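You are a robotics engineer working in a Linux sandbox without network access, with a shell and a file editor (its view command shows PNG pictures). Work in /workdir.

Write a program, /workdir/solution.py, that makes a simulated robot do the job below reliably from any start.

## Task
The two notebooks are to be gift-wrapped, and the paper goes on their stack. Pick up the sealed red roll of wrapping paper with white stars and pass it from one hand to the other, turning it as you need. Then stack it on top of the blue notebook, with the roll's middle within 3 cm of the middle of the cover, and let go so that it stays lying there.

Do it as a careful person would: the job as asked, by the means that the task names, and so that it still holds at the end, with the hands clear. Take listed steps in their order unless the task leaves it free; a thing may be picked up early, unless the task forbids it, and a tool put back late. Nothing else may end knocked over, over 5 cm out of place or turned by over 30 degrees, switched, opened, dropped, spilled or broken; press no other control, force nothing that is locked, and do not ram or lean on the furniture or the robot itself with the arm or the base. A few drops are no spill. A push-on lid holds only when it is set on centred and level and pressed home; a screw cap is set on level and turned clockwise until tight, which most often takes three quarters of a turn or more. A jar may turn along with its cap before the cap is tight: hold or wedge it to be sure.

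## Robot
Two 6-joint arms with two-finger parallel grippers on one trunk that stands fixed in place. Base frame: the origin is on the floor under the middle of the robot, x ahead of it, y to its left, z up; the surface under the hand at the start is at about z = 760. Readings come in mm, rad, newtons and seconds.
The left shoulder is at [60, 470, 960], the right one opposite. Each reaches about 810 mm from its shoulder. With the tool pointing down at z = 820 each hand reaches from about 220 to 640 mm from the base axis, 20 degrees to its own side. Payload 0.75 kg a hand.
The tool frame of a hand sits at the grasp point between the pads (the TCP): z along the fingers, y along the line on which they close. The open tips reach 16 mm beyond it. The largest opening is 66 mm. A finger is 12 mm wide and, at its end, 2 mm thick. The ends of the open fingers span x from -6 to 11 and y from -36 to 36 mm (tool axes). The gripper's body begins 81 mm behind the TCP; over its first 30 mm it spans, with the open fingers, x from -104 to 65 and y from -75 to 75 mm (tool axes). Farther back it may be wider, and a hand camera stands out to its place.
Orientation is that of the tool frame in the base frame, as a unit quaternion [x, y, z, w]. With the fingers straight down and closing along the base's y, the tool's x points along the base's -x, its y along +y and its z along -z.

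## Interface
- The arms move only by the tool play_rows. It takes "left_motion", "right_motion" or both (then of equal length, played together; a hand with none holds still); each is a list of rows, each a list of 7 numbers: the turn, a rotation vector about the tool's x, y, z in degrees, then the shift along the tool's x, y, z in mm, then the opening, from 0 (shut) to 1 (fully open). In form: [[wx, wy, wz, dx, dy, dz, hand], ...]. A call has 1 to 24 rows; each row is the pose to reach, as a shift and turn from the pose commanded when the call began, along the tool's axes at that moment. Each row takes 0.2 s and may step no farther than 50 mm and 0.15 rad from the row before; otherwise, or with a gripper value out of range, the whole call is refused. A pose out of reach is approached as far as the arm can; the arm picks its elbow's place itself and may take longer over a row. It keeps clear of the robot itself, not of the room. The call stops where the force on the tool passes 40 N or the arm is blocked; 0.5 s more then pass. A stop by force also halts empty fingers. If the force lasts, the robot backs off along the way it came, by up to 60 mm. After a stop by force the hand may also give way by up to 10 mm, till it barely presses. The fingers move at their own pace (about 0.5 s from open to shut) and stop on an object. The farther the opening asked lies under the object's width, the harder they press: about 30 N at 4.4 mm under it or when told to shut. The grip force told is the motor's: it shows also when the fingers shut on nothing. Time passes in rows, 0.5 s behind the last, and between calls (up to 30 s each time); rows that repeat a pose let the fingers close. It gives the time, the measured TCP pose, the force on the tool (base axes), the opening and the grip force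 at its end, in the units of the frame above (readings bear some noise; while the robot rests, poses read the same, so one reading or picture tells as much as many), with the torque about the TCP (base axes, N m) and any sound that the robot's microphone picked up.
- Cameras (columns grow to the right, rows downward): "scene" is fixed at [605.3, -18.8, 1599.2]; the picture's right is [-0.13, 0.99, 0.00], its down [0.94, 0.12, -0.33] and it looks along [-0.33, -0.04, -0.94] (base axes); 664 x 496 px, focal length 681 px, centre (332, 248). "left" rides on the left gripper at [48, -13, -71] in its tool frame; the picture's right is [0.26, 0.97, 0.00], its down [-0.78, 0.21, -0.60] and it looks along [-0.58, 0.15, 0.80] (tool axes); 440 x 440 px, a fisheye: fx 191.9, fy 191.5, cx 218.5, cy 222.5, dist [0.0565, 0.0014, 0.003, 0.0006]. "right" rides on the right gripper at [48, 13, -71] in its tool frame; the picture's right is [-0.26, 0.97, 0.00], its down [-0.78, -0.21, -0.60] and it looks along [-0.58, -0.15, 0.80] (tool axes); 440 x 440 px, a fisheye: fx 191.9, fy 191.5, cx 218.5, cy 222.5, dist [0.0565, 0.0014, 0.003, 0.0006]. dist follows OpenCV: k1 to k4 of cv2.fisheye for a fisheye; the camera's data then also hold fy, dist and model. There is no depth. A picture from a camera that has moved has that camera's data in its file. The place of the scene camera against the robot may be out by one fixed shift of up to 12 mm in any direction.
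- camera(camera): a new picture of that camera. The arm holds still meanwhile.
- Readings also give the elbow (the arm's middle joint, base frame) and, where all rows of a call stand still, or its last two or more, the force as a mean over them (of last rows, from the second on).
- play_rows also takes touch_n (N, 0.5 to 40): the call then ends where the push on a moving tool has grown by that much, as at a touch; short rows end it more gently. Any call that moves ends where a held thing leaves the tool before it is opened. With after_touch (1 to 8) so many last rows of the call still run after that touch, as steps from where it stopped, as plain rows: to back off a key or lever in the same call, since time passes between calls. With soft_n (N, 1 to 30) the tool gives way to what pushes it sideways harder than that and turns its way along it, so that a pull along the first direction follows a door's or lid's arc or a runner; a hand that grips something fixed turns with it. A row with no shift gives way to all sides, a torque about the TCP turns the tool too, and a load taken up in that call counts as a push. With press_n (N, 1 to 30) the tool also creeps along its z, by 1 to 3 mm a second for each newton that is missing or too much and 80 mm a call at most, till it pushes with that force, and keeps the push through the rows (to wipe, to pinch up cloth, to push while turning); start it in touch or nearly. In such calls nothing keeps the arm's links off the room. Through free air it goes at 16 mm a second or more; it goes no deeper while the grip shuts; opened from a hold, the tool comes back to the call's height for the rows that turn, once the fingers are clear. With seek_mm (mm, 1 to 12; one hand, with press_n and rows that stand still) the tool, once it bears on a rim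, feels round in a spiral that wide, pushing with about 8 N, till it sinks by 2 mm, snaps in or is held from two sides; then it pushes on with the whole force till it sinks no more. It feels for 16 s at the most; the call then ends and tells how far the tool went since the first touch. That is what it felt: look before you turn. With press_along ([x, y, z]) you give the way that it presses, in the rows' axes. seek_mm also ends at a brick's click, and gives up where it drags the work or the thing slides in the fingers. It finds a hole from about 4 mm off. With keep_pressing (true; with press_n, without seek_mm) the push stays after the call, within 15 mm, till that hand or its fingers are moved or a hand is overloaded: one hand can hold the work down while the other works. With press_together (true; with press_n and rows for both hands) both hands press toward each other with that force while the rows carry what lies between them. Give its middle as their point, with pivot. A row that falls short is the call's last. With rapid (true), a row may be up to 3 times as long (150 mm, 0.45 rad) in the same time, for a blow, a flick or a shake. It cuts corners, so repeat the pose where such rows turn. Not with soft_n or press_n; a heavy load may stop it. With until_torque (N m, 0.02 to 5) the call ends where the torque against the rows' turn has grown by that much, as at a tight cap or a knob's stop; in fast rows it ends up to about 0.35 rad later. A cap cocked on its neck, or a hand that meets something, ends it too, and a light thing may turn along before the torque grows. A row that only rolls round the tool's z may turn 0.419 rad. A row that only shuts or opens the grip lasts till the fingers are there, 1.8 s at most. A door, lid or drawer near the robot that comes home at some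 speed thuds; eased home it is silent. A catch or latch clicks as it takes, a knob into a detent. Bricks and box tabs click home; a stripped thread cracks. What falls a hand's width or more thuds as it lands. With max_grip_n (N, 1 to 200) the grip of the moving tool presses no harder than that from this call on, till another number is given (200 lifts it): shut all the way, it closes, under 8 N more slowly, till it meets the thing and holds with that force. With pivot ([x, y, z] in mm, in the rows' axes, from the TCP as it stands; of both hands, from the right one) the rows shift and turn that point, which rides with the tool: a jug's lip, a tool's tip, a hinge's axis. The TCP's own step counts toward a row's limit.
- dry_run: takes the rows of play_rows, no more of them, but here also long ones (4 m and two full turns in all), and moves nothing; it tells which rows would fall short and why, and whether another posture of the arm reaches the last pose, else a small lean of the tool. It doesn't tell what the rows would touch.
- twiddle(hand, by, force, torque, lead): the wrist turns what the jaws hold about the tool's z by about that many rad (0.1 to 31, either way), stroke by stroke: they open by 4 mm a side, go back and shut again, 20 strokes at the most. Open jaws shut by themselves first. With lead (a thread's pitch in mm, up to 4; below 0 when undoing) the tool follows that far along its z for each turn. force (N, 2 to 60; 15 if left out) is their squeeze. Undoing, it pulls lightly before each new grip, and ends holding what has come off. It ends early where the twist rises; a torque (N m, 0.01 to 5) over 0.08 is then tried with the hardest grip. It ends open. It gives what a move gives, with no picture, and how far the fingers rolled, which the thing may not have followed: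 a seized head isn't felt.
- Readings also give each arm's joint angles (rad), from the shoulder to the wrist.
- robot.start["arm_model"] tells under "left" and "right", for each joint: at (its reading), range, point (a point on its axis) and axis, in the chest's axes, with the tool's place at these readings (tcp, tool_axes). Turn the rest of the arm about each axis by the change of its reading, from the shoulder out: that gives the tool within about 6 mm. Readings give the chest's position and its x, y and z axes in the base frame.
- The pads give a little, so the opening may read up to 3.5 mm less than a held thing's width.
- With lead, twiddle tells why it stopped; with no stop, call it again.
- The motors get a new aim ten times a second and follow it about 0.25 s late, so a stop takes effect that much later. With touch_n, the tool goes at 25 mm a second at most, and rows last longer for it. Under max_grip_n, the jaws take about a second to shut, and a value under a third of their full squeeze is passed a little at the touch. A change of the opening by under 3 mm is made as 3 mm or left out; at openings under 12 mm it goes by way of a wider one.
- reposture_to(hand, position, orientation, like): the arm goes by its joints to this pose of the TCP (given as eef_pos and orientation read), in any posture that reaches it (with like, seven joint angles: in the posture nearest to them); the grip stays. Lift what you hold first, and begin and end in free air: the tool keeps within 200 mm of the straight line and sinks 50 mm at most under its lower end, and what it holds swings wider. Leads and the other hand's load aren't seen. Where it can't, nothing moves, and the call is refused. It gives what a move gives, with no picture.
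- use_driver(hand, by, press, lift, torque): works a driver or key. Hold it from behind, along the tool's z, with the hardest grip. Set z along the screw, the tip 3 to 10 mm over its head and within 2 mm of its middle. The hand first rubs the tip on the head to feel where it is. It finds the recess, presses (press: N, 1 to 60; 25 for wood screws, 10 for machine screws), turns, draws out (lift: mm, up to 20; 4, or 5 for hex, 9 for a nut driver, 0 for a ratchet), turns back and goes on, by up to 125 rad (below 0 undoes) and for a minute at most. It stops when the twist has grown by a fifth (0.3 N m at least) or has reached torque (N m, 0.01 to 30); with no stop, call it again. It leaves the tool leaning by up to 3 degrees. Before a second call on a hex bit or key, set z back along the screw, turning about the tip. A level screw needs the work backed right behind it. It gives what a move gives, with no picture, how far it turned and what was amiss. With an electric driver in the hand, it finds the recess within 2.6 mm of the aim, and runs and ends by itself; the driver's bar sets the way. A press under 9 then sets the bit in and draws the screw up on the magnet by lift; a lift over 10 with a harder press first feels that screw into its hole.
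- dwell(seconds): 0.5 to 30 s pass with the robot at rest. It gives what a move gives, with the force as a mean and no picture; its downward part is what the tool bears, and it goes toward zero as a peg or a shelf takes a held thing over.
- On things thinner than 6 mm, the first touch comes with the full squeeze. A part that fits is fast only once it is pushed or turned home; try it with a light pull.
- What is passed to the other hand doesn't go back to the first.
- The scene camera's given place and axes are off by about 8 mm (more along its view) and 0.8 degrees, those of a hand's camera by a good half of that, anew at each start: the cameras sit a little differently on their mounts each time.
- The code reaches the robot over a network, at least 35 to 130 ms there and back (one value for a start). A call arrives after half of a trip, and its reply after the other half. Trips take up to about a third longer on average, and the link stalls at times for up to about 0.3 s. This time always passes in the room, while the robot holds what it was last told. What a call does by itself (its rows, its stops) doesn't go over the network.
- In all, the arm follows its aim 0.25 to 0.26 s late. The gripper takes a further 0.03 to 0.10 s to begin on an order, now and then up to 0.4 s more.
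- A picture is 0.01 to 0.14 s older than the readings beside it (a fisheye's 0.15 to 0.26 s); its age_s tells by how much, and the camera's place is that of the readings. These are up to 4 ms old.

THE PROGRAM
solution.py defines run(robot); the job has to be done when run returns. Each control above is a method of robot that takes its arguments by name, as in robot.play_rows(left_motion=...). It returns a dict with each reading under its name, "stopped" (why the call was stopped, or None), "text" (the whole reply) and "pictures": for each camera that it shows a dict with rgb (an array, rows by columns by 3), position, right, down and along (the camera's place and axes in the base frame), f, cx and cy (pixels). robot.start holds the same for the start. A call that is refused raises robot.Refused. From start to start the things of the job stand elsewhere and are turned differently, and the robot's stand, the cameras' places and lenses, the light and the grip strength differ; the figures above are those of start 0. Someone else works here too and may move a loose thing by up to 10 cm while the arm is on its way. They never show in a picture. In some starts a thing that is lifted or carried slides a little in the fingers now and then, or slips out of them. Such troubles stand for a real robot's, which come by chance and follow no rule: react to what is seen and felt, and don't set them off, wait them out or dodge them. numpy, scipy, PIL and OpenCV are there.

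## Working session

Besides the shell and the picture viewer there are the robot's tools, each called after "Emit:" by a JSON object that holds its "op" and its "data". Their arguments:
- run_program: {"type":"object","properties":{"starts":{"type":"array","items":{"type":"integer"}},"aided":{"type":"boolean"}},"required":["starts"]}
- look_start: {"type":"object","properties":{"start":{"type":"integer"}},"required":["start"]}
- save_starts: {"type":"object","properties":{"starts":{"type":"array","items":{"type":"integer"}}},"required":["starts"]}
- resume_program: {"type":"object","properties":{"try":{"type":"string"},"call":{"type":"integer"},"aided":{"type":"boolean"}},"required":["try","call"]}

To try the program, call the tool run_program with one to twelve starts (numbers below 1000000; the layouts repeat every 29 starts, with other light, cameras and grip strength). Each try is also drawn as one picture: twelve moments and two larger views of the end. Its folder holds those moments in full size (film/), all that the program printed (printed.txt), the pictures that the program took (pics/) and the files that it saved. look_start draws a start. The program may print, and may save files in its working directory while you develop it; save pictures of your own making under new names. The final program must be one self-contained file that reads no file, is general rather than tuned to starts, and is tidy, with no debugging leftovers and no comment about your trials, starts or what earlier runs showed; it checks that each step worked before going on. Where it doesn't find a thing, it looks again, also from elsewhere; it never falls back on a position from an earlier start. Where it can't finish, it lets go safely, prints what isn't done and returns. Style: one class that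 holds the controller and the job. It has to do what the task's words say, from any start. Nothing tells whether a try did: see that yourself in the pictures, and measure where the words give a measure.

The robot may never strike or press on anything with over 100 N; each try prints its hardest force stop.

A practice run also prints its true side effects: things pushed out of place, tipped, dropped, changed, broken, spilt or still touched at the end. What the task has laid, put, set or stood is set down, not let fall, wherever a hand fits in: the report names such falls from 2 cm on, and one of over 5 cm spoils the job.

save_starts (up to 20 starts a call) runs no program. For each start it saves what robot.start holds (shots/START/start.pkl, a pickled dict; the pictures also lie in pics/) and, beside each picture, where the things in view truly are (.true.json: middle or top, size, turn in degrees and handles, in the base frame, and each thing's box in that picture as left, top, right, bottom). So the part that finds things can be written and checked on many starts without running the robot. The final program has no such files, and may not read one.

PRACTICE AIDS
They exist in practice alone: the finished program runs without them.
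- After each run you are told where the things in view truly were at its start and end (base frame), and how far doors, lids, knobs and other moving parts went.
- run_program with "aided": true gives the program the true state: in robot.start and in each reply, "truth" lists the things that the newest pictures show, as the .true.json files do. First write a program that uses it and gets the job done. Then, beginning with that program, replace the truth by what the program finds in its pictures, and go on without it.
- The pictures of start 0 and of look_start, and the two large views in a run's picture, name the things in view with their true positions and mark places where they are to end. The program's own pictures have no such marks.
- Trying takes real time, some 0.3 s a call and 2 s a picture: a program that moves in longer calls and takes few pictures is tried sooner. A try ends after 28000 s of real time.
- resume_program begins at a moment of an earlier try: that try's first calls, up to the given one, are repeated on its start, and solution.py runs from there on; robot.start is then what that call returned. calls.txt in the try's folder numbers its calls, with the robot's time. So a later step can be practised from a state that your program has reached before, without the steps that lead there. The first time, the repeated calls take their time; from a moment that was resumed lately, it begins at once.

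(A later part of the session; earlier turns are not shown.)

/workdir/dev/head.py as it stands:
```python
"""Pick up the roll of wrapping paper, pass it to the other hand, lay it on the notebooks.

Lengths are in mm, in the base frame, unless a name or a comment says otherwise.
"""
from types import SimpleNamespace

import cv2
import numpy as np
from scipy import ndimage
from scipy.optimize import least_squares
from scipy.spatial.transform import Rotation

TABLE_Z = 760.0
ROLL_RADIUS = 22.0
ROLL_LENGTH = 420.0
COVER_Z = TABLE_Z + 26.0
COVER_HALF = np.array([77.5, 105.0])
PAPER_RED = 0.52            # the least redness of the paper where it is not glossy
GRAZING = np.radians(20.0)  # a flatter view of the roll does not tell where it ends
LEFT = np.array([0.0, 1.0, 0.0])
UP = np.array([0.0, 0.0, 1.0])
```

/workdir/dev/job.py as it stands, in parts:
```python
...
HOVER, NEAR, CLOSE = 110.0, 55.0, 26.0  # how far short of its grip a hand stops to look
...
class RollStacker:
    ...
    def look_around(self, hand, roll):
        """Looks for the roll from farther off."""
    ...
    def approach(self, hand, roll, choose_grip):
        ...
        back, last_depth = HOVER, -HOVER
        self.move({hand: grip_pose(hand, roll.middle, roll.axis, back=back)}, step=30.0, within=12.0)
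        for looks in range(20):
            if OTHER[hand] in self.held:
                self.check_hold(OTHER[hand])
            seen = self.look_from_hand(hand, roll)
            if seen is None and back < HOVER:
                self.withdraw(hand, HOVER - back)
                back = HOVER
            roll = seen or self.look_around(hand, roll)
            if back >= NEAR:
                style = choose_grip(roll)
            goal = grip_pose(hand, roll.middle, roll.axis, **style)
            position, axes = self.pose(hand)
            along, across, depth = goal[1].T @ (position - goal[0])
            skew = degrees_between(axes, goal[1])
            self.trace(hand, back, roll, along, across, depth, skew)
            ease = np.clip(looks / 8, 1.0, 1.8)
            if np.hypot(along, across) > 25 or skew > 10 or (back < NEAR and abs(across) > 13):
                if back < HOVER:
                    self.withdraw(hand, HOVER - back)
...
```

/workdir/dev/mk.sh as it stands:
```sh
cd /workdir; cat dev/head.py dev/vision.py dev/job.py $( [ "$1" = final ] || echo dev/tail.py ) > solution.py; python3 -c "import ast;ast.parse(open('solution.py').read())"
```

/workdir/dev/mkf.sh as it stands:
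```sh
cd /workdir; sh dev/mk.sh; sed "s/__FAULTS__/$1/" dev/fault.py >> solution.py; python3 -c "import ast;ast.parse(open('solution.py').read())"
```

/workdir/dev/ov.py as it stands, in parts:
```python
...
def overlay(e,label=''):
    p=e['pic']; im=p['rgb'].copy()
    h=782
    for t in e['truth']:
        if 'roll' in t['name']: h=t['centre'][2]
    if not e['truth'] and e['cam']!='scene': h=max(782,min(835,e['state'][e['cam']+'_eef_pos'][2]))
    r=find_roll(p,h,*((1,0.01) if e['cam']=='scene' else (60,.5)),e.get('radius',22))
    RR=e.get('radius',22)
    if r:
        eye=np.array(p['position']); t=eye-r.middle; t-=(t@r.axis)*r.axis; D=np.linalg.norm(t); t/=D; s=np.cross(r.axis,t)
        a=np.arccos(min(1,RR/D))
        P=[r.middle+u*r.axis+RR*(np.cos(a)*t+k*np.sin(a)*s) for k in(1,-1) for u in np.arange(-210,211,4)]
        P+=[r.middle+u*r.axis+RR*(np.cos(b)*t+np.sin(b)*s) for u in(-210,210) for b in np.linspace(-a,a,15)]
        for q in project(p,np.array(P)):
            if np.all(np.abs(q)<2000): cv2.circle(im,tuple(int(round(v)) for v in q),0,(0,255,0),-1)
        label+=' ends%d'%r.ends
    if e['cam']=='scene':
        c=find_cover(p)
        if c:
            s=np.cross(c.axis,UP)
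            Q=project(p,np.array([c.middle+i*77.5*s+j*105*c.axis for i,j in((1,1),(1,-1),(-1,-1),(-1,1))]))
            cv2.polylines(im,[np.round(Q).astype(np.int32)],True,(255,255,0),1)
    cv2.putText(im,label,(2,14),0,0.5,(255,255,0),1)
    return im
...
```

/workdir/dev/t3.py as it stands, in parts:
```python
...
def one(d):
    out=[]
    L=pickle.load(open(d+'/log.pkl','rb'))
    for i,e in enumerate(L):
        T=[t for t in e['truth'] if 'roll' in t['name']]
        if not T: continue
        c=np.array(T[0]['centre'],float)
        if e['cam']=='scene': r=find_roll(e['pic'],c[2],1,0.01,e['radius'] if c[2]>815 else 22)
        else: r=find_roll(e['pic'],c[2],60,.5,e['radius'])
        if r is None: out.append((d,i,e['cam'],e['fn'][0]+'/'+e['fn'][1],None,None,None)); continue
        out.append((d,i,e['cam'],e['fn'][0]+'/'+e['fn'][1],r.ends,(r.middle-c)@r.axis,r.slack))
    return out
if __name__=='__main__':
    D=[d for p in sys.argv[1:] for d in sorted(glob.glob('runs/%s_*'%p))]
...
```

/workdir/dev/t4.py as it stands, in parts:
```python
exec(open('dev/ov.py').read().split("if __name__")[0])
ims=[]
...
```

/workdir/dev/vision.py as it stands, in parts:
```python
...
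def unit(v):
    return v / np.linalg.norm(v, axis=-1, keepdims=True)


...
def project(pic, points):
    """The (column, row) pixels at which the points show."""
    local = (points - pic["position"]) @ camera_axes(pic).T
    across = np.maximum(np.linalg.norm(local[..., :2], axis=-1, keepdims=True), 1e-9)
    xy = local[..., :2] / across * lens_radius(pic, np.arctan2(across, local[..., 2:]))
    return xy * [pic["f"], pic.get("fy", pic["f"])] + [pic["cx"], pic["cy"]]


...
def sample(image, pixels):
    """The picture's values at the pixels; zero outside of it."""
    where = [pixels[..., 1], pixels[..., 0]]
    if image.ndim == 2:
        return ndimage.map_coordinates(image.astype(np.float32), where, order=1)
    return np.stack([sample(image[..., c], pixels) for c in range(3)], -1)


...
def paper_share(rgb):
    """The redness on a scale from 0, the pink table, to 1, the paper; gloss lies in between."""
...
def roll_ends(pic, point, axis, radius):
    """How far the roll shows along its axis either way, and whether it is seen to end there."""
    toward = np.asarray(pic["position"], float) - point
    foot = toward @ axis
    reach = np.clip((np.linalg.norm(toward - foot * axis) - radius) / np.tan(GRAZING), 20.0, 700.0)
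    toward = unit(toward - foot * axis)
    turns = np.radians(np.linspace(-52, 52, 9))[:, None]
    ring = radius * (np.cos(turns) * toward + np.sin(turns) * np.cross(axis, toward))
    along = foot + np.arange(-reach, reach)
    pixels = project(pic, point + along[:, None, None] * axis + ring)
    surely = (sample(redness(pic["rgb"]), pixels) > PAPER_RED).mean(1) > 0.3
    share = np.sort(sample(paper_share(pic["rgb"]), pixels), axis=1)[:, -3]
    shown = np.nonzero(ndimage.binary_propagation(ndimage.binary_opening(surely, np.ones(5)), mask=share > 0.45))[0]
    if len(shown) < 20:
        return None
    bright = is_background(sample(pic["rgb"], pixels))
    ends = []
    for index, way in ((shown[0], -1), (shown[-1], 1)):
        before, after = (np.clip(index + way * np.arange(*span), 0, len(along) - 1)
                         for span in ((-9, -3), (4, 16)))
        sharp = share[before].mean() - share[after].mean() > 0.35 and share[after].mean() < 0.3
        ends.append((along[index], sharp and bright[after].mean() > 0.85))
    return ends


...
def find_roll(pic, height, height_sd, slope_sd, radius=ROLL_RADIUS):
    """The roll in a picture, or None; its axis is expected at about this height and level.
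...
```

View /workdir/pics/a.png

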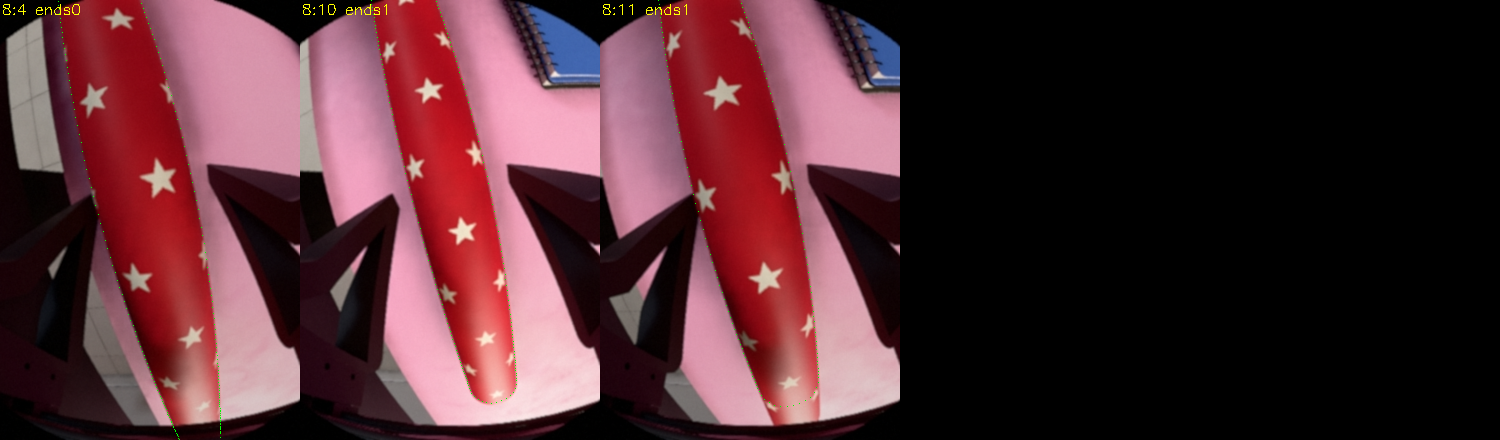

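```bash
cd /workdir && cat dev/t3.py; cat dev/ov.py | head -30; cat > dev/t7.py <<'EOF'
exec(open('dev/ov.py').read().split("if __name__")[0])
d,i=sys.argv[1].split(':'); e=pickle.load(open('runs/'+d.replace('_','_start')+'/log.pkl','rb'))[int(i)]
pic=e['pic']; r=find_roll(pic,787,60,.5,e['radius']); point,axis,radius=r.middle,r.axis,e['radius']
toward = np.asarray(pic["position"], float) - point
foot = toward @ axis
reach = np.clip((np.linalg.norm(toward - foot * axis) - radius) / np.tan(GRAZING), 20.0, 700.0)
toward = unit(toward - foot * axis)
turns = np.radians(np.linspace(-52, 52, 9))[:, None]
ring = radius * (np.cos(turns) * toward + np.sin(turns) * np.cross(axis, toward))
along = foot + np.arange(-reach, reach)
pixels = project(pic, point + along[:, None, None] * axis + ring)
S=sample(paper_share(pic["rgb"]), pixels)
np.set_printoptions(precision=2,suppress=True,linewidth=200)
for k in range(0,70,3): print('%.0f'%along[k],pixels[k,4].astype(int),S[k],sample(pic['rgb'],pixels[k,4:5])[0].astype(int))
EOF
python3 dev/t7.py 015_1018:11
```

```text
exec(open('dev/head.py').read()+open('dev/vision.py').read())
import pickle,sys,glob
from multiprocessing import Pool
np.set_printoptions(precision=1,suppress=True,linewidth=160)
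def one(d):
    out=[]
    L=pickle.load(open(d+'/log.pkl','rb'))
    for i,e in enumerate(L):
        T=[t for t in e['truth'] if 'roll' in t['name']]
        if not T: continue
        c=np.array(T[0]['centre'],float)
        if e['cam']=='scene': r=find_roll(e['pic'],c[2],1,0.01,e['radius'] if c[2]>815 else 22)
        else: r=find_roll(e['pic'],c[2],60,.5,e['radius'])
        if r is None: out.append((d,i,e['cam'],e['fn'][0]+'/'+e['fn'][1],None,None,None)); continue
        out.append((d,i,e['cam'],e['fn'][0]+'/'+e['fn'][1],r.ends,(r.middle-c)@r.axis,r.slack))
    return out
if __name__=='__main__':
    D=[d for p in sys.argv[1:] for d in sorted(glob.glob('runs/%s_*'%p))]
    for res in Pool(8).map(one,D):
        s=''
        for d,i,cam,fn,ends,err,slack in res:
            s+=' %s'%cam[0]+('X' if ends is None else ('%+.0f'%err+'"'*(ends==2) if ends else ('.' if abs(err)<slack+15 else '!%+.0f/%.0f'%(err,slack))))
        print(res[0][0][5:].replace('start',''),s)
exec(open('dev/head.py').read()+open('dev/vision.py').read())
import pickle,sys
np.set_printoptions(precision=1,suppress=True,linewidth=160)
def overlay(e,label=''):
    p=e['pic']; im=p['rgb'].copy()
    h=782
    for t in e['truth']:
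        if 'roll' in t['name']: h=t['centre'][2]
    if not e['truth'] and e['cam']!='scene': h=max(782,min(835,e['state'][e['cam']+'_eef_pos'][2]))
    r=find_roll(p,h,*((1,0.01) if e['cam']=='scene' else (60,.5)),e.get('radius',22))
    RR=e.get('radius',22)
    if r:
        eye=np.array(p['position']); t=eye-r.middle; t-=(t@r.axis)*r.axis; D=np.linalg.norm(t); t/=D; s=np.cross(r.axis,t)
        a=np.arccos(min(1,RR/D))
        P=[r.middle+u*r.axis+RR*(np.cos(a)*t+k*np.sin(a)*s) for k in(1,-1) for u in np.arange(-210,211,4)]
        P+=[r.middle+u*r.axis+RR*(np.cos(b)*t+np.sin(b)*s) for u in(-210,210) for b in np.linspace(-a,a,15)]
        for q in project(p,np.array(P)):
            if np.all(np.abs(q)<2000): cv2.circle(im,tuple(int(round(v)) for v in q),0,(0,255,0),-1)
        label+=' ends%d'%r.ends
    if e['cam']=='scene':
        c=find_cover(p)
        if c:
            s=np.cross(c.axis,UP)
            Q=project(p,np.array([c.middle+i*77.5*s+j*105*c.axis for i,j in((1,1),(1,-1),(-1,-1),(-1,1))]))
            cv2.polylines(im,[np.round(Q).astype(np.int32)],True,(255,255,0),1)
    cv2.putText(im,label,(2,14),0,0.5,(255,255,0),1)
    return im
if __name__=='__main__':
    L=pickle.load(open(sys.argv[1]+'/log.pkl','rb'))
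    idx=[int(a) for a in sys.argv[2:]]
-256 [268 429] [0.69 0.6  0.4  0.37 0.4  0.48 0.44 0.23 0.37] [18  2  1]
-253 [268 427] [0.72 0.67 0.49 0.42 0.47 0.55 0.19 0.26 0.4 ] [21  1  1]
-250 [268 426] [0.74 0.68 0.57 0.51 0.54 0.43 0.05 0.29 0.42] [26  1  1]
-247 [267 425] [0.75 0.7  0.56 0.52 0.46 0.12 0.04 0.31 0.43] [30  3  3]
-244 [267 423] [ 0.77  0.74  0.47  0.29  0.15 -0.04  0.07  0.32  0.45] [69 42 40]
-241 [267 422] [ 0.76  0.75  0.44  0.13 -0.03 -0.06  0.08  0.33  0.47] [164 133 128]
-238 [266 421] [ 0.78  0.77  0.47  0.11 -0.07 -0.05  0.09  0.34  0.49] [218 182 176]
-235 [266 419] [ 0.79  0.77  0.49  0.14 -0.06 -0.03  0.1   0.35  0.5 ] [223 185 177]
-232 [266 418] [ 0.79  0.78  0.49  0.15 -0.04 -0.02  0.11  0.37  0.51] [223 182 176]
-229 [265 416] [ 0.79  0.79  0.5   0.15 -0.04 -0.    0.12  0.38  0.51] [224 182 175]
-226 [265 414] [ 0.66  0.75  0.51  0.16 -0.04 -0.    0.13  0.39  0.46] [224 182 175]
-223 [264 413] [ 0.35  0.54  0.51  0.18 -0.03 -0.    0.14  0.35  0.33] [224 182 174]
-220 [264 411] [ 0.12  0.24  0.53  0.19 -0.02  0.01  0.15  0.23  0.15] [223 179 172]
-217 [264 409] [ 0.16  0.05  0.52  0.21 -0.01  0.02  0.16  0.1   0.03] [223 178 171]
-214 [263 407] [0.41 0.1  0.45 0.22 0.   0.03 0.16 0.1  0.11] [222 175 168]
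-211 [263 406] [0.71 0.29 0.5  0.23 0.01 0.04 0.17 0.24 0.38] [223 174 168]
-208 [262 404] [0.87 0.56 0.57 0.24 0.02 0.05 0.19 0.36 0.59] [222 174 167]
-205 [262 402] [0.9  0.82 0.6  0.25 0.03 0.06 0.21 0.44 0.63] [223 172 165]
-202 [261 399] [0.92 0.9  0.61 0.26 0.04 0.06 0.22 0.49 0.65] [222 170 162]
-199 [261 397] [0.94 0.91 0.61 0.27 0.05 0.07 0.24 0.51 0.66] [221 168 162]
-196 [260 395] [0.95 0.93 0.62 0.27 0.06 0.09 0.26 0.53 0.68] [220 166 159]
-193 [260 393] [0.94 0.95 0.63 0.27 0.07 0.11 0.29 0.55 0.69] [219 164 158]
-190 [259 390] [0.97 0.96 0.64 0.28 0.07 0.11 0.31 0.58 0.7 ] [217 163 155]
-187 [259 388] [0.98 0.98 0.65 0.27 0.04 0.07 0.34 0.6  0.71] [213 163 154]
```

```bash
cd /workdir && cp dev/vision.py dev/vision_v3.py && cp dev/job.py dev/job_v3.py && (python3 dev/t3.py 011 012 014 > /tmp/old.txt; python3 - <<'EOF'
s=open('/workdir/dev/vision.py').read()
old='''    shown = np.nonzero(ndimage.binary_propagation(ndimage.binary_opening(surely, np.ones(5)), mask=share > 0.45))[0]
'''
new='''    likely = (share > 0.45) | ndimage.binary_closing(share > 0.45, np.ones(STAR_SIZE))
    shown = np.nonzero(ndimage.binary_propagation(ndimage.binary_opening(surely, np.ones(5)), mask=likely))[0]
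'''
assert old in s
open('/workdir/dev/vision.py','w').write(s.replace(old,new))
s=open('/workdir/dev/head.py').read()
s=s.replace('''GRAZING =''','''STAR_SIZE = 25              # a gap in the red as short as this may be a row of stars
GRAZING =''')
open('/workdir/dev/head.py','w').write(s)
EOF
python3 dev/t3.py 011 012 014 > /tmp/new.txt; diff /tmp/old.txt /tmp/new.txt; python3 dev/t3.py 015 | cut -c1-200)
```

```text
3c3
< 011_13  s+9" r-1 r-1 r. r. r. r. r. l+5 l+3 l. l. l. l. s. l. s+12 l. s+8 s+8"
---
> 011_13  s+9" r-1 r-1 r-1 r. r. r. r. l+5 l+3 l. l. l. l. s. l. s+12 l. s+8 s+8"
6c6
< 011_16  s+3" r-3 r+1 r. r. r. r. r. l-5 l-4 l-4 l-5 l-5 l-4 l+2 l-9 l-9 s+7 l-5 s+5 l-5 s+5 s+6
---
> 011_16  s+3" r-3 r+1 r+3 r. r. r. r. l-5 l-4 l-4 l-5 l-5 l-4 l+2 l-9 l-9 s+7 l-5 s+5 l-5 s+5 s+6
20c20
< 012_34  s+13" r+1 r+8 r+1 r+1 r. r. r!-72/50 r. r. l+5 l+6 l. l. l. l. s+19 l. s+14" sX s+14"
---
> 012_34  s+13" r+1 r+8 r+1 r+1 r!-66/51 r. r!-78/44 r. r. l+5 l+6 l. l. l. l. s+19 l. s+14" sX s+14"
23,25c23,25
< 012_42  s-2" r-0 r-0 r-1 r. r. r!-70/50 r. r. l+12 l+10 l. l. l!+81/64 l. l. s-5" l. s-8 s-8 s-6
< 012_7  s+12" r+7 r+6 r+6 r+5 r. s+11" r+8 r+7 r+5 r. r. r!-69/49 r. r. l+2 l. l. l. l. l. s+11" r+7 r+6 r. r!-71/39 r. r. l+1 l. l. l. l. l. l. l. l. s+10 l. s+10 s+10 s+14
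< 014_125  s+0 r-2 r+2 r-0 r+0 r-0 r-1 r. r!-69/50 r. r. l-3 l-5 l-2 l. l+3 l. l. s+0 l. s-4" l. s-5" s-4" s-4"
---
> 012_42  s-2" r-0 r-0 r-1 r+1 r. r!-70/50 r. r. l+12 l+10 l. l. l!+81/64 l. l. s-5" l. s-8 s-8 s-6
> 012_7  s+12" r+7 r+6 r+6 r+5 r. s+11" r+8 r+7 r+5 r!-74/51 r. r!-69/49 r. r. l+2 l. l. l. l. l. s+11" r+7 r+6 r. r!-71/39 r. r. l+1 l. l. l. l. l. l. l. l. s+10 l. s+10 s+10 s+14
> 014_125  s+0 r-2 r+2 r-0 r+0 r-0 r-1 r. r!-79/40 r. r. l-3 l-5 l-2 l. l+3 l. l. s+0 l. s-4" l. s-5" s-4" s-4"
28c28
< 014_9  s-18 r+5 r+8 r+7 r+7 r+6 r+5 r. r. r. r. l-0 l-6 l. l. l. l. l. s-5 l. s-19 l. s-17 s-18 s-14"
---
> 014_9  s-18 r+5 r+8 r+7 r+7 r+6 r+5 r. r!-75/38 r. r. l-0 l-6 l. l. l. l. l. s-5 l. s-19 l. s-17 s-18 s-14"
30c30
< 014_98  s-8" l-4 l-8 l-6 l. l. l. l. l. r-3 r-5 r. r. r. r. r. s-7 r. s-10" s-9" s-9"
---
> 014_98  s-8" l-4 l-8 l-6 l. l. l. l. l. r-3 r-5 r-4 r. r. r. r. s-7 r. s-10" s-9" s-9"
015_1015  s-2" l+9 l+10 l+8 l. l!+77/54 l. s-2" l+10 l+9 l+7 l. l!+72/54 l. l. r-1 r-4 r-5 r. r. r. r. s-0 r. s-1 s-1 s-2"
015_1016  s+11 r+13 r+9 r+6 r+7 r. r. r. r. l+17 l+12 l. l. l. l. l. s+7 l. s+10 l+2 l+3 l+0 l. l. l. l. l. s+8 l. s+9 sX s+11
015_1017  s+18" r+3 r+4 r. r. r. r. s+17" r+3 r+2 r. r. r. r. r. l+9 l+5 l+4 l. l. l-4 l-5 s+17" l-2 s+16 s+18 s+21
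015_1018  s-5" r+7 r+7 r+6 r. r!-71/46 r. s-5" r+9 r+7 r+6 r. r+10 r+7 r+6 r+6 r. r+9 r+7 r+6 r+7 r. r+9 r+8 r+7 r+6 r. r+10 s-5" r+8 r+7 r+6 r. r+10 r+8 r+6 r+7 r. r+11 r+7 r+6 r+6 r. r+10 r+7 r+7 r+
015_1019  s-25" l+0 l+3 l+3 l. l!+79/42 l. s-25" l+2 l+3 l+2 l. l!+80/42 l. l. r-14 r-12 r-12 r. r. r. r. s-17 r. s-17 s-19 s-23"
015_1020  s+2" r+9 r+10 r+15 r. r-31 r. r. l+0 l-1 l-0 l. l. l. l. s+6 l. s-0" l-2 l-3 l-5 l. l. l. l. l. s+2 l. s+3 s+3 s+1"
015_1021  s+8" r+12 r+8 r+5 r. r. r. s+9" r+11 r+7 r+5 r. r. r. r. l+2 l+1 l-0 l. l. l. l. s+6 l. s+7 s+7 s+9"
015_1022  s+5" r+12 r+10 r+10 r. r. r. r. l+1 l-2 l-1 l-2 l-3 l+6 l-8 l-10 s+8 l-7 s+5" l-5 l-8" l-10" l-5 l. l. s+6" l-4 l-4 l-8 l-7 l-10 l. l. l. l. s+7 l. s+4 l. s+4 s+5 s+4"
```

```bash
cd /workdir && python3 - <<'EOF'
s=open('/workdir/dev/job.py').read()
old='''                back = HOVER
            roll = seen or self.look_around(hand, roll)
'''
new='''                back = HOVER
            if back < NEAR:  # from so close the roll's ends show too poorly to steer by
                seen.middle += ((roll.middle - seen.middle) @ seen.axis) * seen.axis
            roll = seen or self.look_around(hand, roll)
'''
assert old in s
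open('/workdir/dev/job.py','w').write(s.replace(old,new))
EOF
grep -v "miss" runs/015_start1022/dev.txt | awk '$1>50 && $1<90' | cut -c1-170 | head -70
```

```text
51.1       play left 3 [0. 0. 0.] [] -> [343.2  55.5 841.9] F [-10.3  11.6   1.7] w 0.0 18.2  
53.6       play left 9 [ -38.2 -100.7  -17.6] [] -> [442.7  97.  841.2] F [-16.1  12.    1.4] w 0.0 17.5  
53.6   held left off -54.8 foot [ 0.  -5.1  0. ] lean 24.9 w 0.0 17.5 d36.9 roll [447.2  42.1 840.2] [-0.7  1. ] T[349   9 836] y-88 t1
53.6 RECOVER the roll is not in the left hand
55.8       play left 5 [0. 0. 0.] [] -> [442.9  96.5 841. ] F [-2.5  1.8  2.8] w 65.5 0.0  
57.4       play left 5 [ 14.2  -2.9 -26.6] [] -> [442.1  97.7 848.5] F [-2.   0.9 -9.4] w 65.5 0.1  
59.2       play left 6 [ -1.    2.6 -30.8] [] -> [442.4 108.4 880.1] F [ 9.8 -8.6 -6.1] w 65.5 0.0  
60.8       play left 5 [  3.1  -3.2 -83.6] [] -> [444.1 141.5 955.7] F [ 0.6 -1.4 -8.2] w 65.5 0.0  
63.4       play left 10 [-204.1  139.9  -96.5] [] -> [309.  367.3 966.1] F [13.4 -2.9 -0.5] w 65.5 0.0  
63.4       play right 10 [-3.8  5.6  8. ] [] -> [ 312.4 -368.2  961.3] F [-7.1 -3.5 -0.7] w 65.9 0.0  
63.4 survey roll [339.7  14.4 782. ] [0.9 0. ] 2 cover [441.   61.2 786. ] T[349   9 782] y-89 t0 [[450.0, 57.0, 779.0], [450.0, 57.0, 766.0]]
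66.6       play left 11 [202.2 -29.4 203.5] [] -> [337.   99.9 877.7] F [-8.8 12.   2.8] w 57.3 0.1  
66.6   take left 110.0 err [-138.9   15.6 -163.4    2.3] roll [351.7   4.3 780.7] [-0.5  2.7] 1 T[349   9 782] y-89 t0
69.3       play left 9 [136.4 -11.1  57.8] [] -> [353.5 -49.1 879.5] F [-13.1  21.9  -1.3] w 57.3 0.0  
69.3   take left 110.0 err [  -5.4    4.1 -104.2    1.4] roll [357.1   0.7 786.2] [0.7 2.2] 2 T[349   9 782] y-89 t0
71.0       play left 4 [ 7.2 -5.4 49.1] [] -> [357.6 -73.1 835.9] F [-12.7  20.7   2.8] w 57.3 0.1  
71.0   take left 55.0 err [ -1.7  -3.4 -55.2   0.8] roll [353.6  -1.3 786. ] [0.5 1.9] 2 T[349   9 782] y-89 t0
73.0       play left 6 [ 2.1  3.4 29.2] [] -> [354.6 -86.4 810.1] F [-11.8  21.4   3.8] w 57.3 0.1  
73.0   take left 26.0 err [  5.4  -2.8 -23.7   0.3] roll [351.2   4.2 786.2] [0.4 1.8] 1 T[349   9 782] y-89 t0
75.1       play left 6 [-5.4  2.9 23.7] [] -> [352.3 -91.7 786.3] F [-10.6  17.8   5.1] w 57.7 0.2  
75.1   take left 0.0 err [ 0.7 -2.4  0.4  1.5] roll [346.2   4.  786. ] [2.2 1.6] 0 T[347   7 782] y-87 t26
77.1       play left 5 [0. 0. 0.] [] -> [351.7 -93.3 786.2] F [-15.3  22.9   4. ] w 38.2 21.8  
77.1   held left off 97.4 foot [-1.7 -4.   3.2] lean 24.9 w 38.2 21.8 d39.0 roll [349.3   4.3 784.9] [3.7 1.4] T[350   6 782] y-85 t27
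78.8       play left 4 [  9.1  24.  -16.3] [] -> [329.1 -91.9 786.6] F [ 15.7 -24.8  -3.7] w 38.2 21.4  
80.6       play left 5 [0. 0. 0.] [] -> [327.4 -90.9 785.4] F [  6.5 -11.6  -5.4] w 65.9 0.0  
82.0       play left 4 [  8.5  -1.  -13.8] [] -> [325.9 -89.9 791.9] F [-1.5  2.9 -8.8] w 65.9 0.0  
83.8       play left 6 [ -3.   -1.5 -32.2] [] -> [327.4 -79.3 825.8] F [ 12.4 -23.9  -5.8] w 65.9 0.2  
85.4       play left 5 [ -0.5   0.3 -79.3] [] -> [327.1 -48.7 901.8] F [ 11.7 -19.9  -3.2] w 65.9 0.1  
85.4 RECOVER the roll had to be drawn to where it can be gripped well
89.2       play left 16 [-356.5   11.9 -224.6] [] -> [311.9 369.3 969.8] F [13.7 -2.4 -0.5] w 65.9 0.2  
89.2       play right 16 [ 1.3 -7.9 -6.1] [] -> [ 308.4 -368.4  964.2] F [14.6  0.5  0.8] w 65.9 0.0  
89.2 survey roll [318.   13.6 781.9] [ 4.2 -0. ] 2 cover [444.3  62.1 786. ] T[327   8 782] y-85 t30 [[453.0, 58.0, 779.0], [452.0, 58.0, 766.0]]
```

View /workdir/runs/015_start1022/film.png

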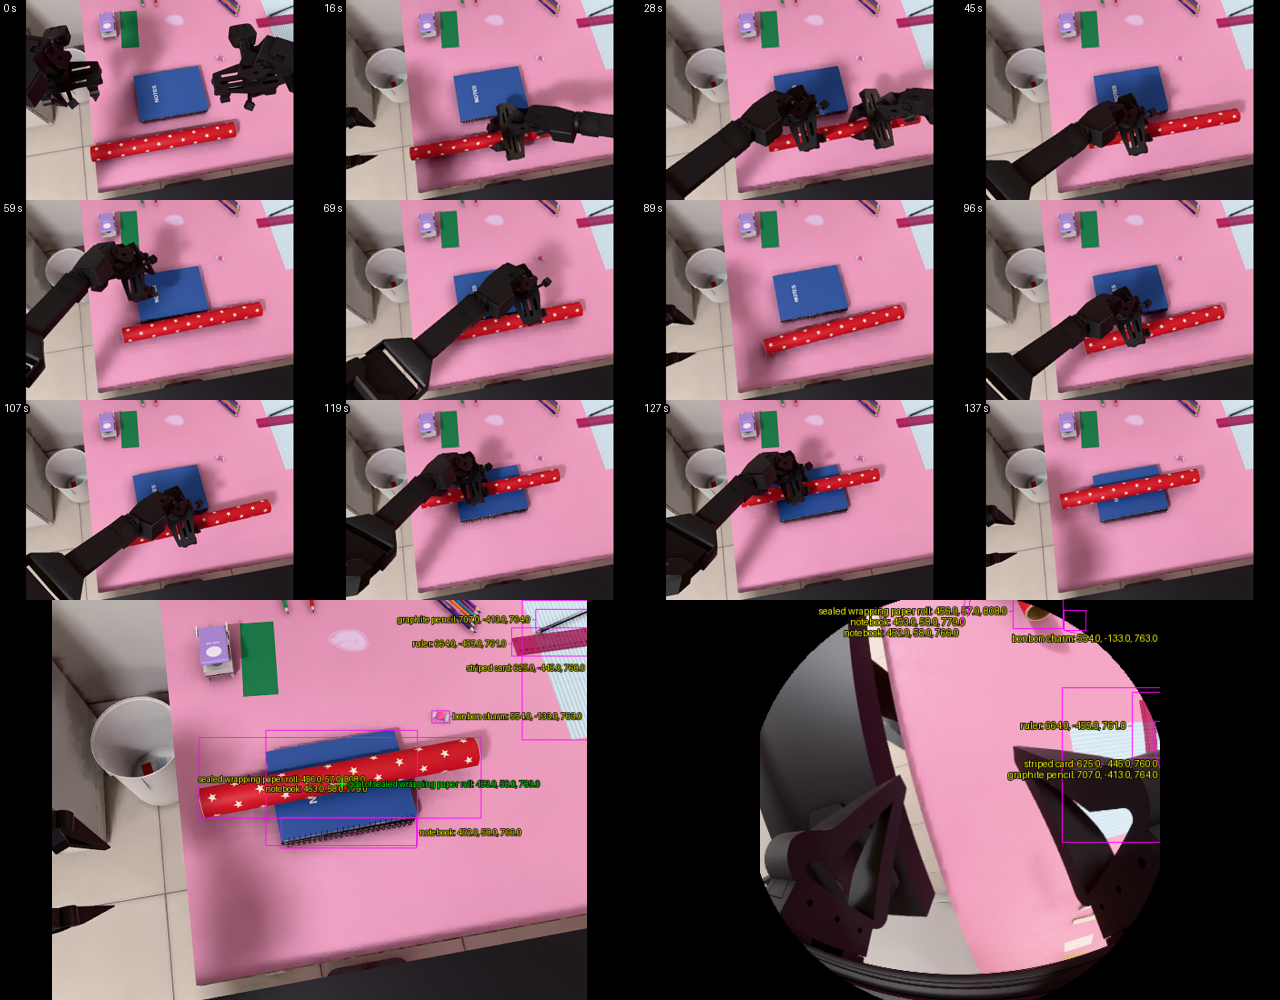

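```bash
cd /workdir && sh dev/mkf.sh "['roll','roll','drop_taker','drop_pass','drop_way']"; python3 -c "print([(n,n%29) for n in range(1023,1035)])"
```

```text
[(1023, 8), (1024, 9), (1025, 10), (1026, 11), (1027, 12), (1028, 13), (1029, 14), (1030, 15), (1031, 16), (1032, 17), (1033, 18), (1034, 19)]
```

Emit:
{"op": "run_program", "data": {"starts": [1023,1024,1025,1026,1027,1028,1029,1030,1031,1032], "aided": true}}

```text
start 1023: the program ran to its end; ended at 105 s after 92 calls; force stops 0; side effects: none; picture: runs/016_start1023/film.png
truly, at the start (base frame, mm): sealed wrapping paper roll middle [239.0, -31.0, 782.0], turned -90.0 degrees; notebook middle [450.0, 112.0, 779.0], turned 0.0 degrees; notebook middle [450.0, 112.0, 766.0], turned 0.0 degrees; bonbon charm middle [554.0, -78.0, 763.0], turned -117.0 degrees; punch ram middle [710.0, 270.0, 793.0], slid to -0.0 (shut 0.0, open 10.0); punch lever middle [724.0, 270.0, 809.0], turned to -0.0 degrees (shut 0.0, open 12.0); paper strip middle [720.0, 200.0, 760.0], its own corners [[648.0, 236.0, 760.0], [643.0, 177.0, 760.0], [792.0, 164.0, 760.0], [797.0, 223.0, 760.0]], 100% lying open; circle punch middle [731.0, 270.0, 782.0], turned -90.0 degrees
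truly, at the end (base frame, mm): sealed wrapping paper roll middle [446.0, 110.0, 808.0], turned -86.0 degrees; notebook middle [450.0, 112.0, 779.0], turned 0.0 degrees; notebook middle [450.0, 112.0, 766.0], turned 0.0 degrees; striped card middle [625.0, -395.0, 760.0], its own corners [[475.0, -286.0, 760.0], [473.0, -500.0, 760.0], [770.0, -504.0, 760.0], [772.0, -289.0, 760.0]], 100% lying open; ruler middle [664.0, -405.0, 761.0], turned -91.0 degrees; bonbon charm middle [554.0, -78.0, 763.0], turned -117.0 degrees; punch ram middle [710.0, 270.0, 793.0], slid to -0.0 (shut 0.0, open 10.0); graphite pencil middle [707.0, -363.0, 764.0], turned 106.0 degrees
truly, parts that move: punch ram slides from 0 (shut) to 10 (open) mm: -0 at the start, -0 to -0 on the way, -0 at the end; punch lever turns from 0 (shut) to 12 (open) degrees: -0 at the start, -0 to -0 on the way, -0 at the end
FAULT drop_way
share 0.5479283925436944
Looking again: the roll is not in the left hand.
Done: the roll lies on the notebook, 5 mm from the cover's middle.

start 1024: the program ran to its end; ended at 145 s after 160 calls; force stops 0; side effects: none; picture: runs/016_start1024/film.png
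truly, at the start (base frame, mm): sealed wrapping paper roll middle [220.0, 21.0, 782.0], turned -90.0 degrees; notebook middle [410.0, 30.0, 779.0], turned 0.0 degrees; notebook middle [410.0, 30.0, 766.0], turned 0.0 degrees; bonbon charm middle [514.0, -160.0, 763.0], turned -117.0 degrees; punch ram middle [710.0, 320.0, 793.0], slid to -0.0 (shut 0.0, open 10.0); punch lever middle [724.0, 320.0, 809.0], turned to -0.0 degrees (shut 0.0, open 12.0); paper strip middle [720.0, 250.0, 760.0], its own corners [[648.0, 286.0, 760.0], [643.0, 227.0, 760.0], [792.0, 213.0, 760.0], [797.0, 273.0, 760.0]], 100% lying open; circle punch middle [731.0, 320.0, 782.0], turned -90.0 degrees
truly, at the end (base frame, mm): sealed wrapping paper roll middle [405.0, 33.0, 808.0], turned -87.0 degrees; notebook middle [410.0, 30.0, 779.0], turned 0.0 degrees; bonbon charm middle [514.0, -160.0, 763.0], turned -117.0 degrees; striped card middle [625.0, -346.0, 760.0], its own corners [[475.0, -236.0, 760.0], [473.0, -450.0, 760.0], [770.0, -454.0, 760.0], [772.0, -239.0, 760.0]], 100% lying open; creasing pen middle [560.0, -624.0, 765.0], turned 6.0 degrees; notebook middle [410.0, 30.0, 766.0], turned 0.0 degrees; ruler middle [664.0, -355.0, 761.0], turned -91.0 degrees; paper burnisher middle [551.0, -685.0, 763.0], turned -4.0 degrees; graphite pencil middle [707.0, -313.0, 764.0], turned 106.0 degrees
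truly, parts that move: punch ram slides from 0 (shut) to 10 (open) mm: -0 at the start, -0 to -0 on the way, -0 at the end; punch lever turns from 0 (shut) to 12 (open) degrees: -0 at the start, -0 to -0 on the way, -0 at the end
FAULT drop_pass
Looking again: the roll is not in the right hand.
Looking again: the roll had to be drawn to where it can be gripped well.
Done: the roll lies on the notebook, 8 mm from the cover's middle.

start 1025: the program ran to its end; ended at 102 s after 97 calls; force stops 0; side effects: none; picture: runs/016_start1025/film.png
truly, at the start (base frame, mm): sealed wrapping paper roll middle [279.0, -110.0, 782.0], turned -90.0 degrees; notebook middle [450.0, 58.0, 779.0], turned 0.0 degrees; notebook middle [450.0, 58.0, 766.0], turned 0.0 degrees; bonbon charm middle [554.0, -132.0, 763.0], turned -117.0 degrees; punch ram middle [710.0, 220.0, 793.0], slid to -0.0 (shut 0.0, open 10.0); punch lever middle [724.0, 220.0, 809.0], turned to -0.0 degrees (shut 0.0, open 12.0); paper strip middle [720.0, 150.0, 760.0], its own corners [[648.0, 186.0, 760.0], [643.0, 127.0, 760.0], [792.0, 113.0, 760.0], [797.0, 173.0, 760.0]], 100% lying open; circle punch middle [731.0, 220.0, 782.0], turned -90.0 degrees
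truly, at the end (base frame, mm): sealed wrapping paper roll middle [448.0, 56.0, 808.0], turned -87.0 degrees; notebook middle [450.0, 58.0, 779.0], turned 0.0 degrees; striped card middle [625.0, -446.0, 760.0], its own corners [[475.0, -336.0, 760.0], [473.0, -550.0, 760.0], [770.0, -554.0, 760.0], [772.0, -339.0, 760.0]], 100% lying open; notebook middle [450.0, 58.0, 766.0], turned 0.0 degrees; bonbon charm middle [554.0, -132.0, 763.0], turned -117.0 degrees; ruler middle [664.0, -455.0, 761.0], turned -91.0 degrees; graphite pencil middle [707.0, -413.0, 764.0], turned 106.0 degrees
truly, parts that move: punch ram slides from 0 (shut) to 10 (open) mm: -0 at the start, -0 to -0 on the way, -0 at the end; punch lever turns from 0 (shut) to 12 (open) degrees: -0 at the start, -0 to -0 on the way, -0 at the end
FAULT drop_way
share 0.6197766999462152
Looking again: the roll is not in the left hand.
Done: the roll lies on the notebook, 4 mm from the cover's middle.

start 1026: the program ran to its end; ended at 350 s after 491 calls; force stops 0; side effects: none; picture: runs/016_start1026/film.png
truly, at the start (base frame, mm): sealed wrapping paper roll middle [225.0, -37.0, 782.0], turned -90.0 degrees; notebook middle [382.0, -70.0, 779.0], turned 0.0 degrees; notebook middle [382.0, -70.0, 766.0], turned 0.0 degrees; bonbon charm middle [486.0, -260.0, 763.0], turned -117.0 degrees; striped card middle [625.0, -446.0, 760.0], its own corners [[475.0, -336.0, 760.0], [473.0, -550.0, 760.0], [770.0, -554.0, 760.0], [772.0, -339.0, 760.0]], 100% lying open; paper strip middle [720.0, 150.0, 760.0], its own corners [[648.0, 186.0, 760.0], [643.0, 127.0, 760.0], [792.0, 113.0, 760.0], [797.0, 173.0, 760.0]], 100% lying open; punch ram middle [710.0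, 220.0, 793.0], slid to -0.0 (shut 0.0, open 10.0); ruler middle [664.0, -455.0, 761.0], turned -91.0 degrees; punch lever middle [724.0, 220.0, 809.0], turned to -0.0 degrees (shut 0.0, open 12.0); graphite pencil middle [707.0, -413.0, 764.0], turned 106.0 degrees; circle punch middle [731.0, 220.0, 782.0], turned -90.0 degrees
truly, at the end (base frame, mm): sealed wrapping paper roll middle [203.0, -19.0, 782.0], turned -91.0 degrees; notebook middle [383.0, -70.0, 779.0], turned 0.0 degrees; bonbon charm middle [486.0, -260.0, 763.0], turned -117.0 degrees; notebook middle [382.0, -70.0, 766.0], turned 0.0 degrees; striped card middle [625.0, -446.0, 760.0], its own corners [[475.0, -336.0, 760.0], [473.0, -550.0, 760.0], [770.0, -554.0, 760.0], [772.0, -339.0, 760.0]], 100% lying open; ruler middle [664.0, -455.0, 761.0], turned -91.0 degrees; graphite pencil middle [707.0, -413.0, 764.0], turned 106.0 degrees
truly, parts that move: punch ram slides from 0 (shut) to 10 (open) mm: -0 at the start, -0 to -0 on the way, -0 at the end; punch lever turns from 0 (shut) to 12 (open) degrees: -0 at the start, -0 to -0 on the way, -0 at the end
FAULT drop_way
Looking again: the roll has slid in the left hand.
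Looking again: the roll has slid in the left hand.
share 0.27344358701103616
Looking again: the roll is not in the right hand.
Looking again: something is in the way of the right hand's fingers.
Looking again: something is in the way of the right hand's fingers.
Looking again: the right hand did not get lined up with the roll.
Looking again: something is in the way of the right hand's fingers.
Looking again: something is in the way of the right hand's fingers.
Looking again: the right hand did not get lined up with the roll.
Looking again: something is in the way of the right hand's fingers.
Not done: the roll has not been laid on the middle of the notebook.

start 1027: the program ran to its end; ended at 70 s after 60 calls; force stops 0; side effects: none; picture: runs/016_start1027/film.png
truly, at the start (base frame, mm): sealed wrapping paper roll middle [253.0, -9.0, 782.0], turned -90.0 degrees; notebook middle [421.0, -20.0, 779.0], turned 0.0 degrees; notebook middle [421.0, -20.0, 766.0], turned 0.0 degrees; bonbon charm middle [525.0, -210.0, 763.0], turned -117.0 degrees; striped card middle [625.0, -395.0, 760.0], its own corners [[475.0, -286.0, 760.0], [473.0, -500.0, 760.0], [770.0, -504.0, 760.0], [772.0, -289.0, 760.0]], 100% lying open; ruler middle [664.0, -405.0, 761.0], turned -91.0 degrees; graphite pencil middle [707.0, -363.0, 764.0], turned 106.0 degrees; navy pencil middle [778.0, -144.0, 763.0], turned -151.0 degrees
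truly, at the end (base frame, mm): sealed wrapping paper roll middle [421.0, -18.0, 808.0], turned -86.0 degrees; notebook middle [421.0, -20.0, 779.0], turned 0.0 degrees; bonbon charm middle [525.0, -210.0, 763.0], turned -117.0 degrees; striped card middle [625.0, -395.0, 760.0], its own corners [[475.0, -286.0, 760.0], [473.0, -500.0, 760.0], [770.0, -504.0, 760.0], [772.0, -289.0, 760.0]], 100% lying open; ruler middle [664.0, -405.0, 761.0], turned -91.0 degrees; notebook middle [421.0, -20.0, 766.0], turned 0.0 degrees; graphite pencil middle [707.0, -363.0, 764.0], turned 106.0 degrees
truly, parts that move: punch ram slides from 0 (shut) to 10 (open) mm: -0 at the start, -0 to -0 on the way, -0 at the end; punch lever turns from 0 (shut) to 12 (open) degrees: -0 at the start, -0 to -0 on the way, -0 at the end
FAULT roll
offset [-44.9 -89.3   0. ]
Done: the roll lies on the notebook, 3 mm from the cover's middle.

start 1028: the program ran to its end; ended at 117 s after 97 calls; force stops 0; side effects: none; picture: runs/016_start1028/film.png
truly, at the start (base frame, mm): sealed wrapping paper roll middle [292.0, 140.0, 782.0], turned -90.0 degrees; notebook middle [450.0, 99.0, 779.0], turned 0.0 degrees; notebook middle [450.0, 99.0, 766.0], turned 0.0 degrees; bonbon charm middle [554.0, -90.0, 763.0], turned -117.0 degrees; punch ram middle [710.0, 220.0, 793.0], slid to -0.0 (shut 0.0, open 10.0); punch lever middle [724.0, 220.0, 809.0], turned to -0.0 degrees (shut 0.0, open 12.0); circle punch middle [731.0, 220.0, 782.0], turned -90.0 degrees; paper strip middle [720.0, 150.0, 760.0], its own corners [[648.0, 186.0, 760.0], [643.0, 127.0, 760.0], [792.0, 114.0, 760.0], [797.0, 173.0, 760.0]], 100% lying open
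truly, at the end (base frame, mm): sealed wrapping paper roll middle [455.0, 91.0, 808.0], turned -90.0 degrees; notebook middle [450.0, 99.0, 779.0], turned 0.0 degrees; notebook middle [450.0, 99.0, 766.0], turned 0.0 degrees; striped card middle [625.0, -445.0, 760.0], its own corners [[475.0, -336.0, 760.0], [473.0, -550.0, 760.0], [770.0, -554.0, 760.0], [772.0, -339.0, 760.0]], 100% lying open; ruler middle [664.0, -455.0, 761.0], turned -91.0 degrees; bonbon charm middle [554.0, -90.0, 763.0], turned -117.0 degrees; graphite pencil middle [707.0, -413.0, 764.0], turned 106.0 degrees
truly, parts that move: punch ram slides from 0 (shut) to 10 (open) mm: -0 at the start, -0 to -0 on the way, -0 at the end; punch lever turns from 0 (shut) to 12 (open) degrees: -0 at the start, -0 to -0 on the way, -0 at the end
FAULT drop_pass
Looking again: the roll is not in the right hand.
Done: the roll lies on the notebook, 9 mm from the cover's middle.

start 1029: the program ran to its end; ended at 67 s after 57 calls; force stops 0; side effects: none; picture: runs/016_start1029/film.png
truly, at the start (base frame, mm): sealed wrapping paper roll middle [323.0, 12.0, 782.0], turned -90.0 degrees; notebook middle [450.0, 165.0, 779.0], turned 0.0 degrees; notebook middle [450.0, 165.0, 766.0], turned 0.0 degrees; bonbon charm middle [554.0, -24.0, 763.0], turned -117.0 degrees; punch ram middle [710.0, 320.0, 793.0], slid to -0.0 (shut 0.0, open 10.0); punch lever middle [724.0, 320.0, 809.0], turned to -0.0 degrees (shut 0.0, open 12.0); circle punch middle [731.0, 320.0, 782.0], turned -90.0 degrees; paper strip middle [720.0, 250.0, 760.0], its own corners [[648.0, 286.0, 760.0], [643.0, 227.0, 760.0], [792.0, 213.0, 760.0], [797.0, 273.0, 760.0]], 100% lying open
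truly, at the end (base frame, mm): sealed wrapping paper roll middle [452.0, 157.0, 808.0], turned -96.0 degrees; notebook middle [450.0, 165.0, 779.0], turned 0.0 degrees; notebook middle [450.0, 165.0, 766.0], turned 0.0 degrees; striped card middle [625.0, -346.0, 760.0], its own corners [[475.0, -236.0, 760.0], [473.0, -450.0, 760.0], [770.0, -454.0, 760.0], [772.0, -239.0, 760.0]], 100% lying open; ruler middle [664.0, -355.0, 761.0], turned -91.0 degrees; creasing pen middle [560.0, -624.0, 765.0], turned 6.0 degrees; punch ram middle [710.0, 320.0, 793.0], slid to -0.0 (shut 0.0, open 10.0); graphite pencil middle [707.0, -313.0, 764.0], turned 106.0 degrees; punch lever middle [724.0, 320.0, 809.0], turned to -0.0 degrees (shut 0.0, open 12.0)
truly, parts that move: punch ram slides from 0 (shut) to 10 (open) mm: -0 at the start, -0 to -0 on the way, -0 at the end; punch lever turns from 0 (shut) to 12 (open) degrees: -0 at the start, -0 to -0 on the way, -0 at the end
FAULT roll
offset [-91.3 -40.8   0. ]
Done: the roll lies on the notebook, 8 mm from the cover's middle.

start 1030: the program ran to its end; ended at 80 s after 69 calls; force stops 0; side effects: none; picture: runs/016_start1030/film.png
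truly, at the start (base frame, mm): sealed wrapping paper roll middle [292.0, 74.0, 782.0], turned -90.0 degrees; notebook middle [500.0, 58.0, 779.0], turned 0.0 degrees; notebook middle [500.0, 58.0, 766.0], turned 0.0 degrees; bonbon charm middle [604.0, -132.0, 763.0], turned -117.0 degrees; punch ram middle [760.0, 220.0, 793.0], slid to -0.0 (shut 0.0, open 10.0); punch lever middle [774.0, 220.0, 809.0], turned to -0.0 degrees (shut 0.0, open 12.0); paper strip middle [770.0, 150.0, 760.0], its own corners [[698.0, 186.0, 760.0], [693.0, 127.0, 760.0], [842.0, 113.0, 760.0], [847.0, 173.0, 760.0]], 100% lying open; circle punch middle [781.0, 220.0, 782.0], turned -90.0 degrees
truly, at the end (base frame, mm): sealed wrapping paper roll middle [502.0, 52.0, 808.0], turned -90.0 degrees; notebook middle [500.0, 58.0, 779.0], turned 0.0 degrees; notebook middle [500.0, 58.0, 766.0], turned 0.0 degrees; striped card middle [675.0, -446.0, 760.0], its own corners [[525.0, -336.0, 760.0], [523.0, -550.0, 760.0], [820.0, -554.0, 760.0], [822.0, -339.0, 760.0]], 100% lying open; bonbon charm middle [604.0, -132.0, 763.0], turned -117.0 degrees
truly, parts that move: punch ram slides from 0 (shut) to 10 (open) mm: -0 at the start, -0 to -0 on the way, -0 at the end; punch lever turns from 0 (shut) to 12 (open) degrees: -0 at the start, -0 to -0 on the way, -0 at the end
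FAULT roll
offset [ 39.9 -91.7   0. ]
Done: the roll lies on the notebook, 6 mm from the cover's middle.

start 1031: the program ran to its end; ended at 106 s after 98 calls; force stops 0; side effects: none; picture: runs/016_start1031/film.png
truly, at the start (base frame, mm): sealed wrapping paper roll middle [319.0, 103.0, 782.0], turned -90.0 degrees; notebook middle [500.0, 45.0, 779.0], turned 0.0 degrees; notebook middle [500.0, 45.0, 766.0], turned 0.0 degrees; bonbon charm middle [604.0, -145.0, 763.0], turned -117.0 degrees
truly, at the end (base frame, mm): sealed wrapping paper roll middle [500.0, 44.0, 808.0], turned -90.0 degrees; notebook middle [500.0, 45.0, 779.0], turned 0.0 degrees; striped card middle [675.0, -396.0, 760.0], its own corners [[525.0, -286.0, 760.0], [523.0, -500.0, 760.0], [820.0, -504.0, 760.0], [822.0, -289.0, 760.0]], 100% lying open; bonbon charm middle [604.0, -145.0, 763.0], turned -117.0 degrees; notebook middle [500.0, 45.0, 766.0], turned 0.0 degrees
FAULT drop_taker
Looking again: the roll is not in the left hand.
Done: the roll lies on the notebook, 3 mm from the cover's middle.

start 1032: the program ran to its end; ended at 101 s after 89 calls; force stops 0; side effects: none; picture: runs/016_start1032/film.png
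truly, at the start (base frame, mm): sealed wrapping paper roll middle [246.0, -158.0, 782.0], turned -90.0 degrees; notebook middle [402.0, 30.0, 779.0], turned 0.0 degrees; bonbon charm middle [506.0, -160.0, 763.0], turned -117.0 degrees; notebook middle [402.0, 30.0, 766.0], turned 0.0 degrees; striped card middle [625.0, -346.0, 760.0], its own corners [[475.0, -236.0, 760.0], [473.0, -450.0, 760.0], [770.0, -454.0, 760.0], [772.0, -239.0, 760.0]], 100% lying open; ruler middle [664.0, -355.0, 761.0], turned -91.0 degrees; graphite pencil middle [707.0, -313.0, 764.0], turned 106.0 degrees; punch ram middle [710.0, 320.0, 793.0], slid to -0.0 (shut 0.0, open 10.0); punch lever middle [724.0, 320.0, 809.0], turned to -0.0 degrees (shut 0.0, open 12.0); paper strip middle [720.0, 250.0, 760.0], its own corners [[648.0, 286.0, 760.0], [643.0, 227.0, 760.0], [792.0, 213.0, 760.0], [797.0, 273.0, 760.0]], 100% lying open; navy pencil middle [778.0, -94.0, 763.0], turned -151.0 degrees; coloured pencil middle [789.0, -97.0, 763.0], turned -151.0 degrees; circle punch middle [731.0, 320.0, 782.0], turned -90.0 degrees; coloured pencil middle [796.0, -102.0, 763.0], turned -151.0 degrees
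truly, at the end (base frame, mm): sealed wrapping paper roll middle [395.0, 28.0, 808.0], turned -88.0 degrees; notebook middle [402.0, 30.0, 779.0], turned 0.0 degrees; bonbon charm middle [506.0, -160.0, 763.0], turned -117.0 degrees; striped card middle [625.0, -346.0, 760.0], its own corners [[475.0, -236.0, 760.0], [473.0, -450.0, 760.0], [770.0, -454.0, 760.0], [772.0, -239.0, 760.0]], 100% lying open; ruler middle [664.0, -355.0, 761.0], turned -91.0 degrees; notebook middle [402.0, 30.0, 766.0], turned 0.0 degrees; punch ram middle [710.0, 320.0, 793.0], slid to -0.0 (shut 0.0, open 10.0); paper burnisher middle [551.0, -685.0, 763.0], turned -4.0 degrees; punch lever middle [724.0, 320.0, 809.0], turned to -0.0 degrees (shut 0.0, open 12.0); graphite pencil middle [707.0, -313.0, 764.0], turned 106.0 degrees
truly, parts that move: punch ram slides from 0 (shut) to 10 (open) mm: -0 at the start, -0 to -0 on the way, -0 at the end; punch lever turns from 0 (shut) to 12 (open) degrees: -0 at the start, -0 to -0 on the way, -0 at the end
FAULT drop_taker
Looking again: the roll is not in the left hand.
Done: the roll lies on the notebook, 6 mm from the cover's middle.
```

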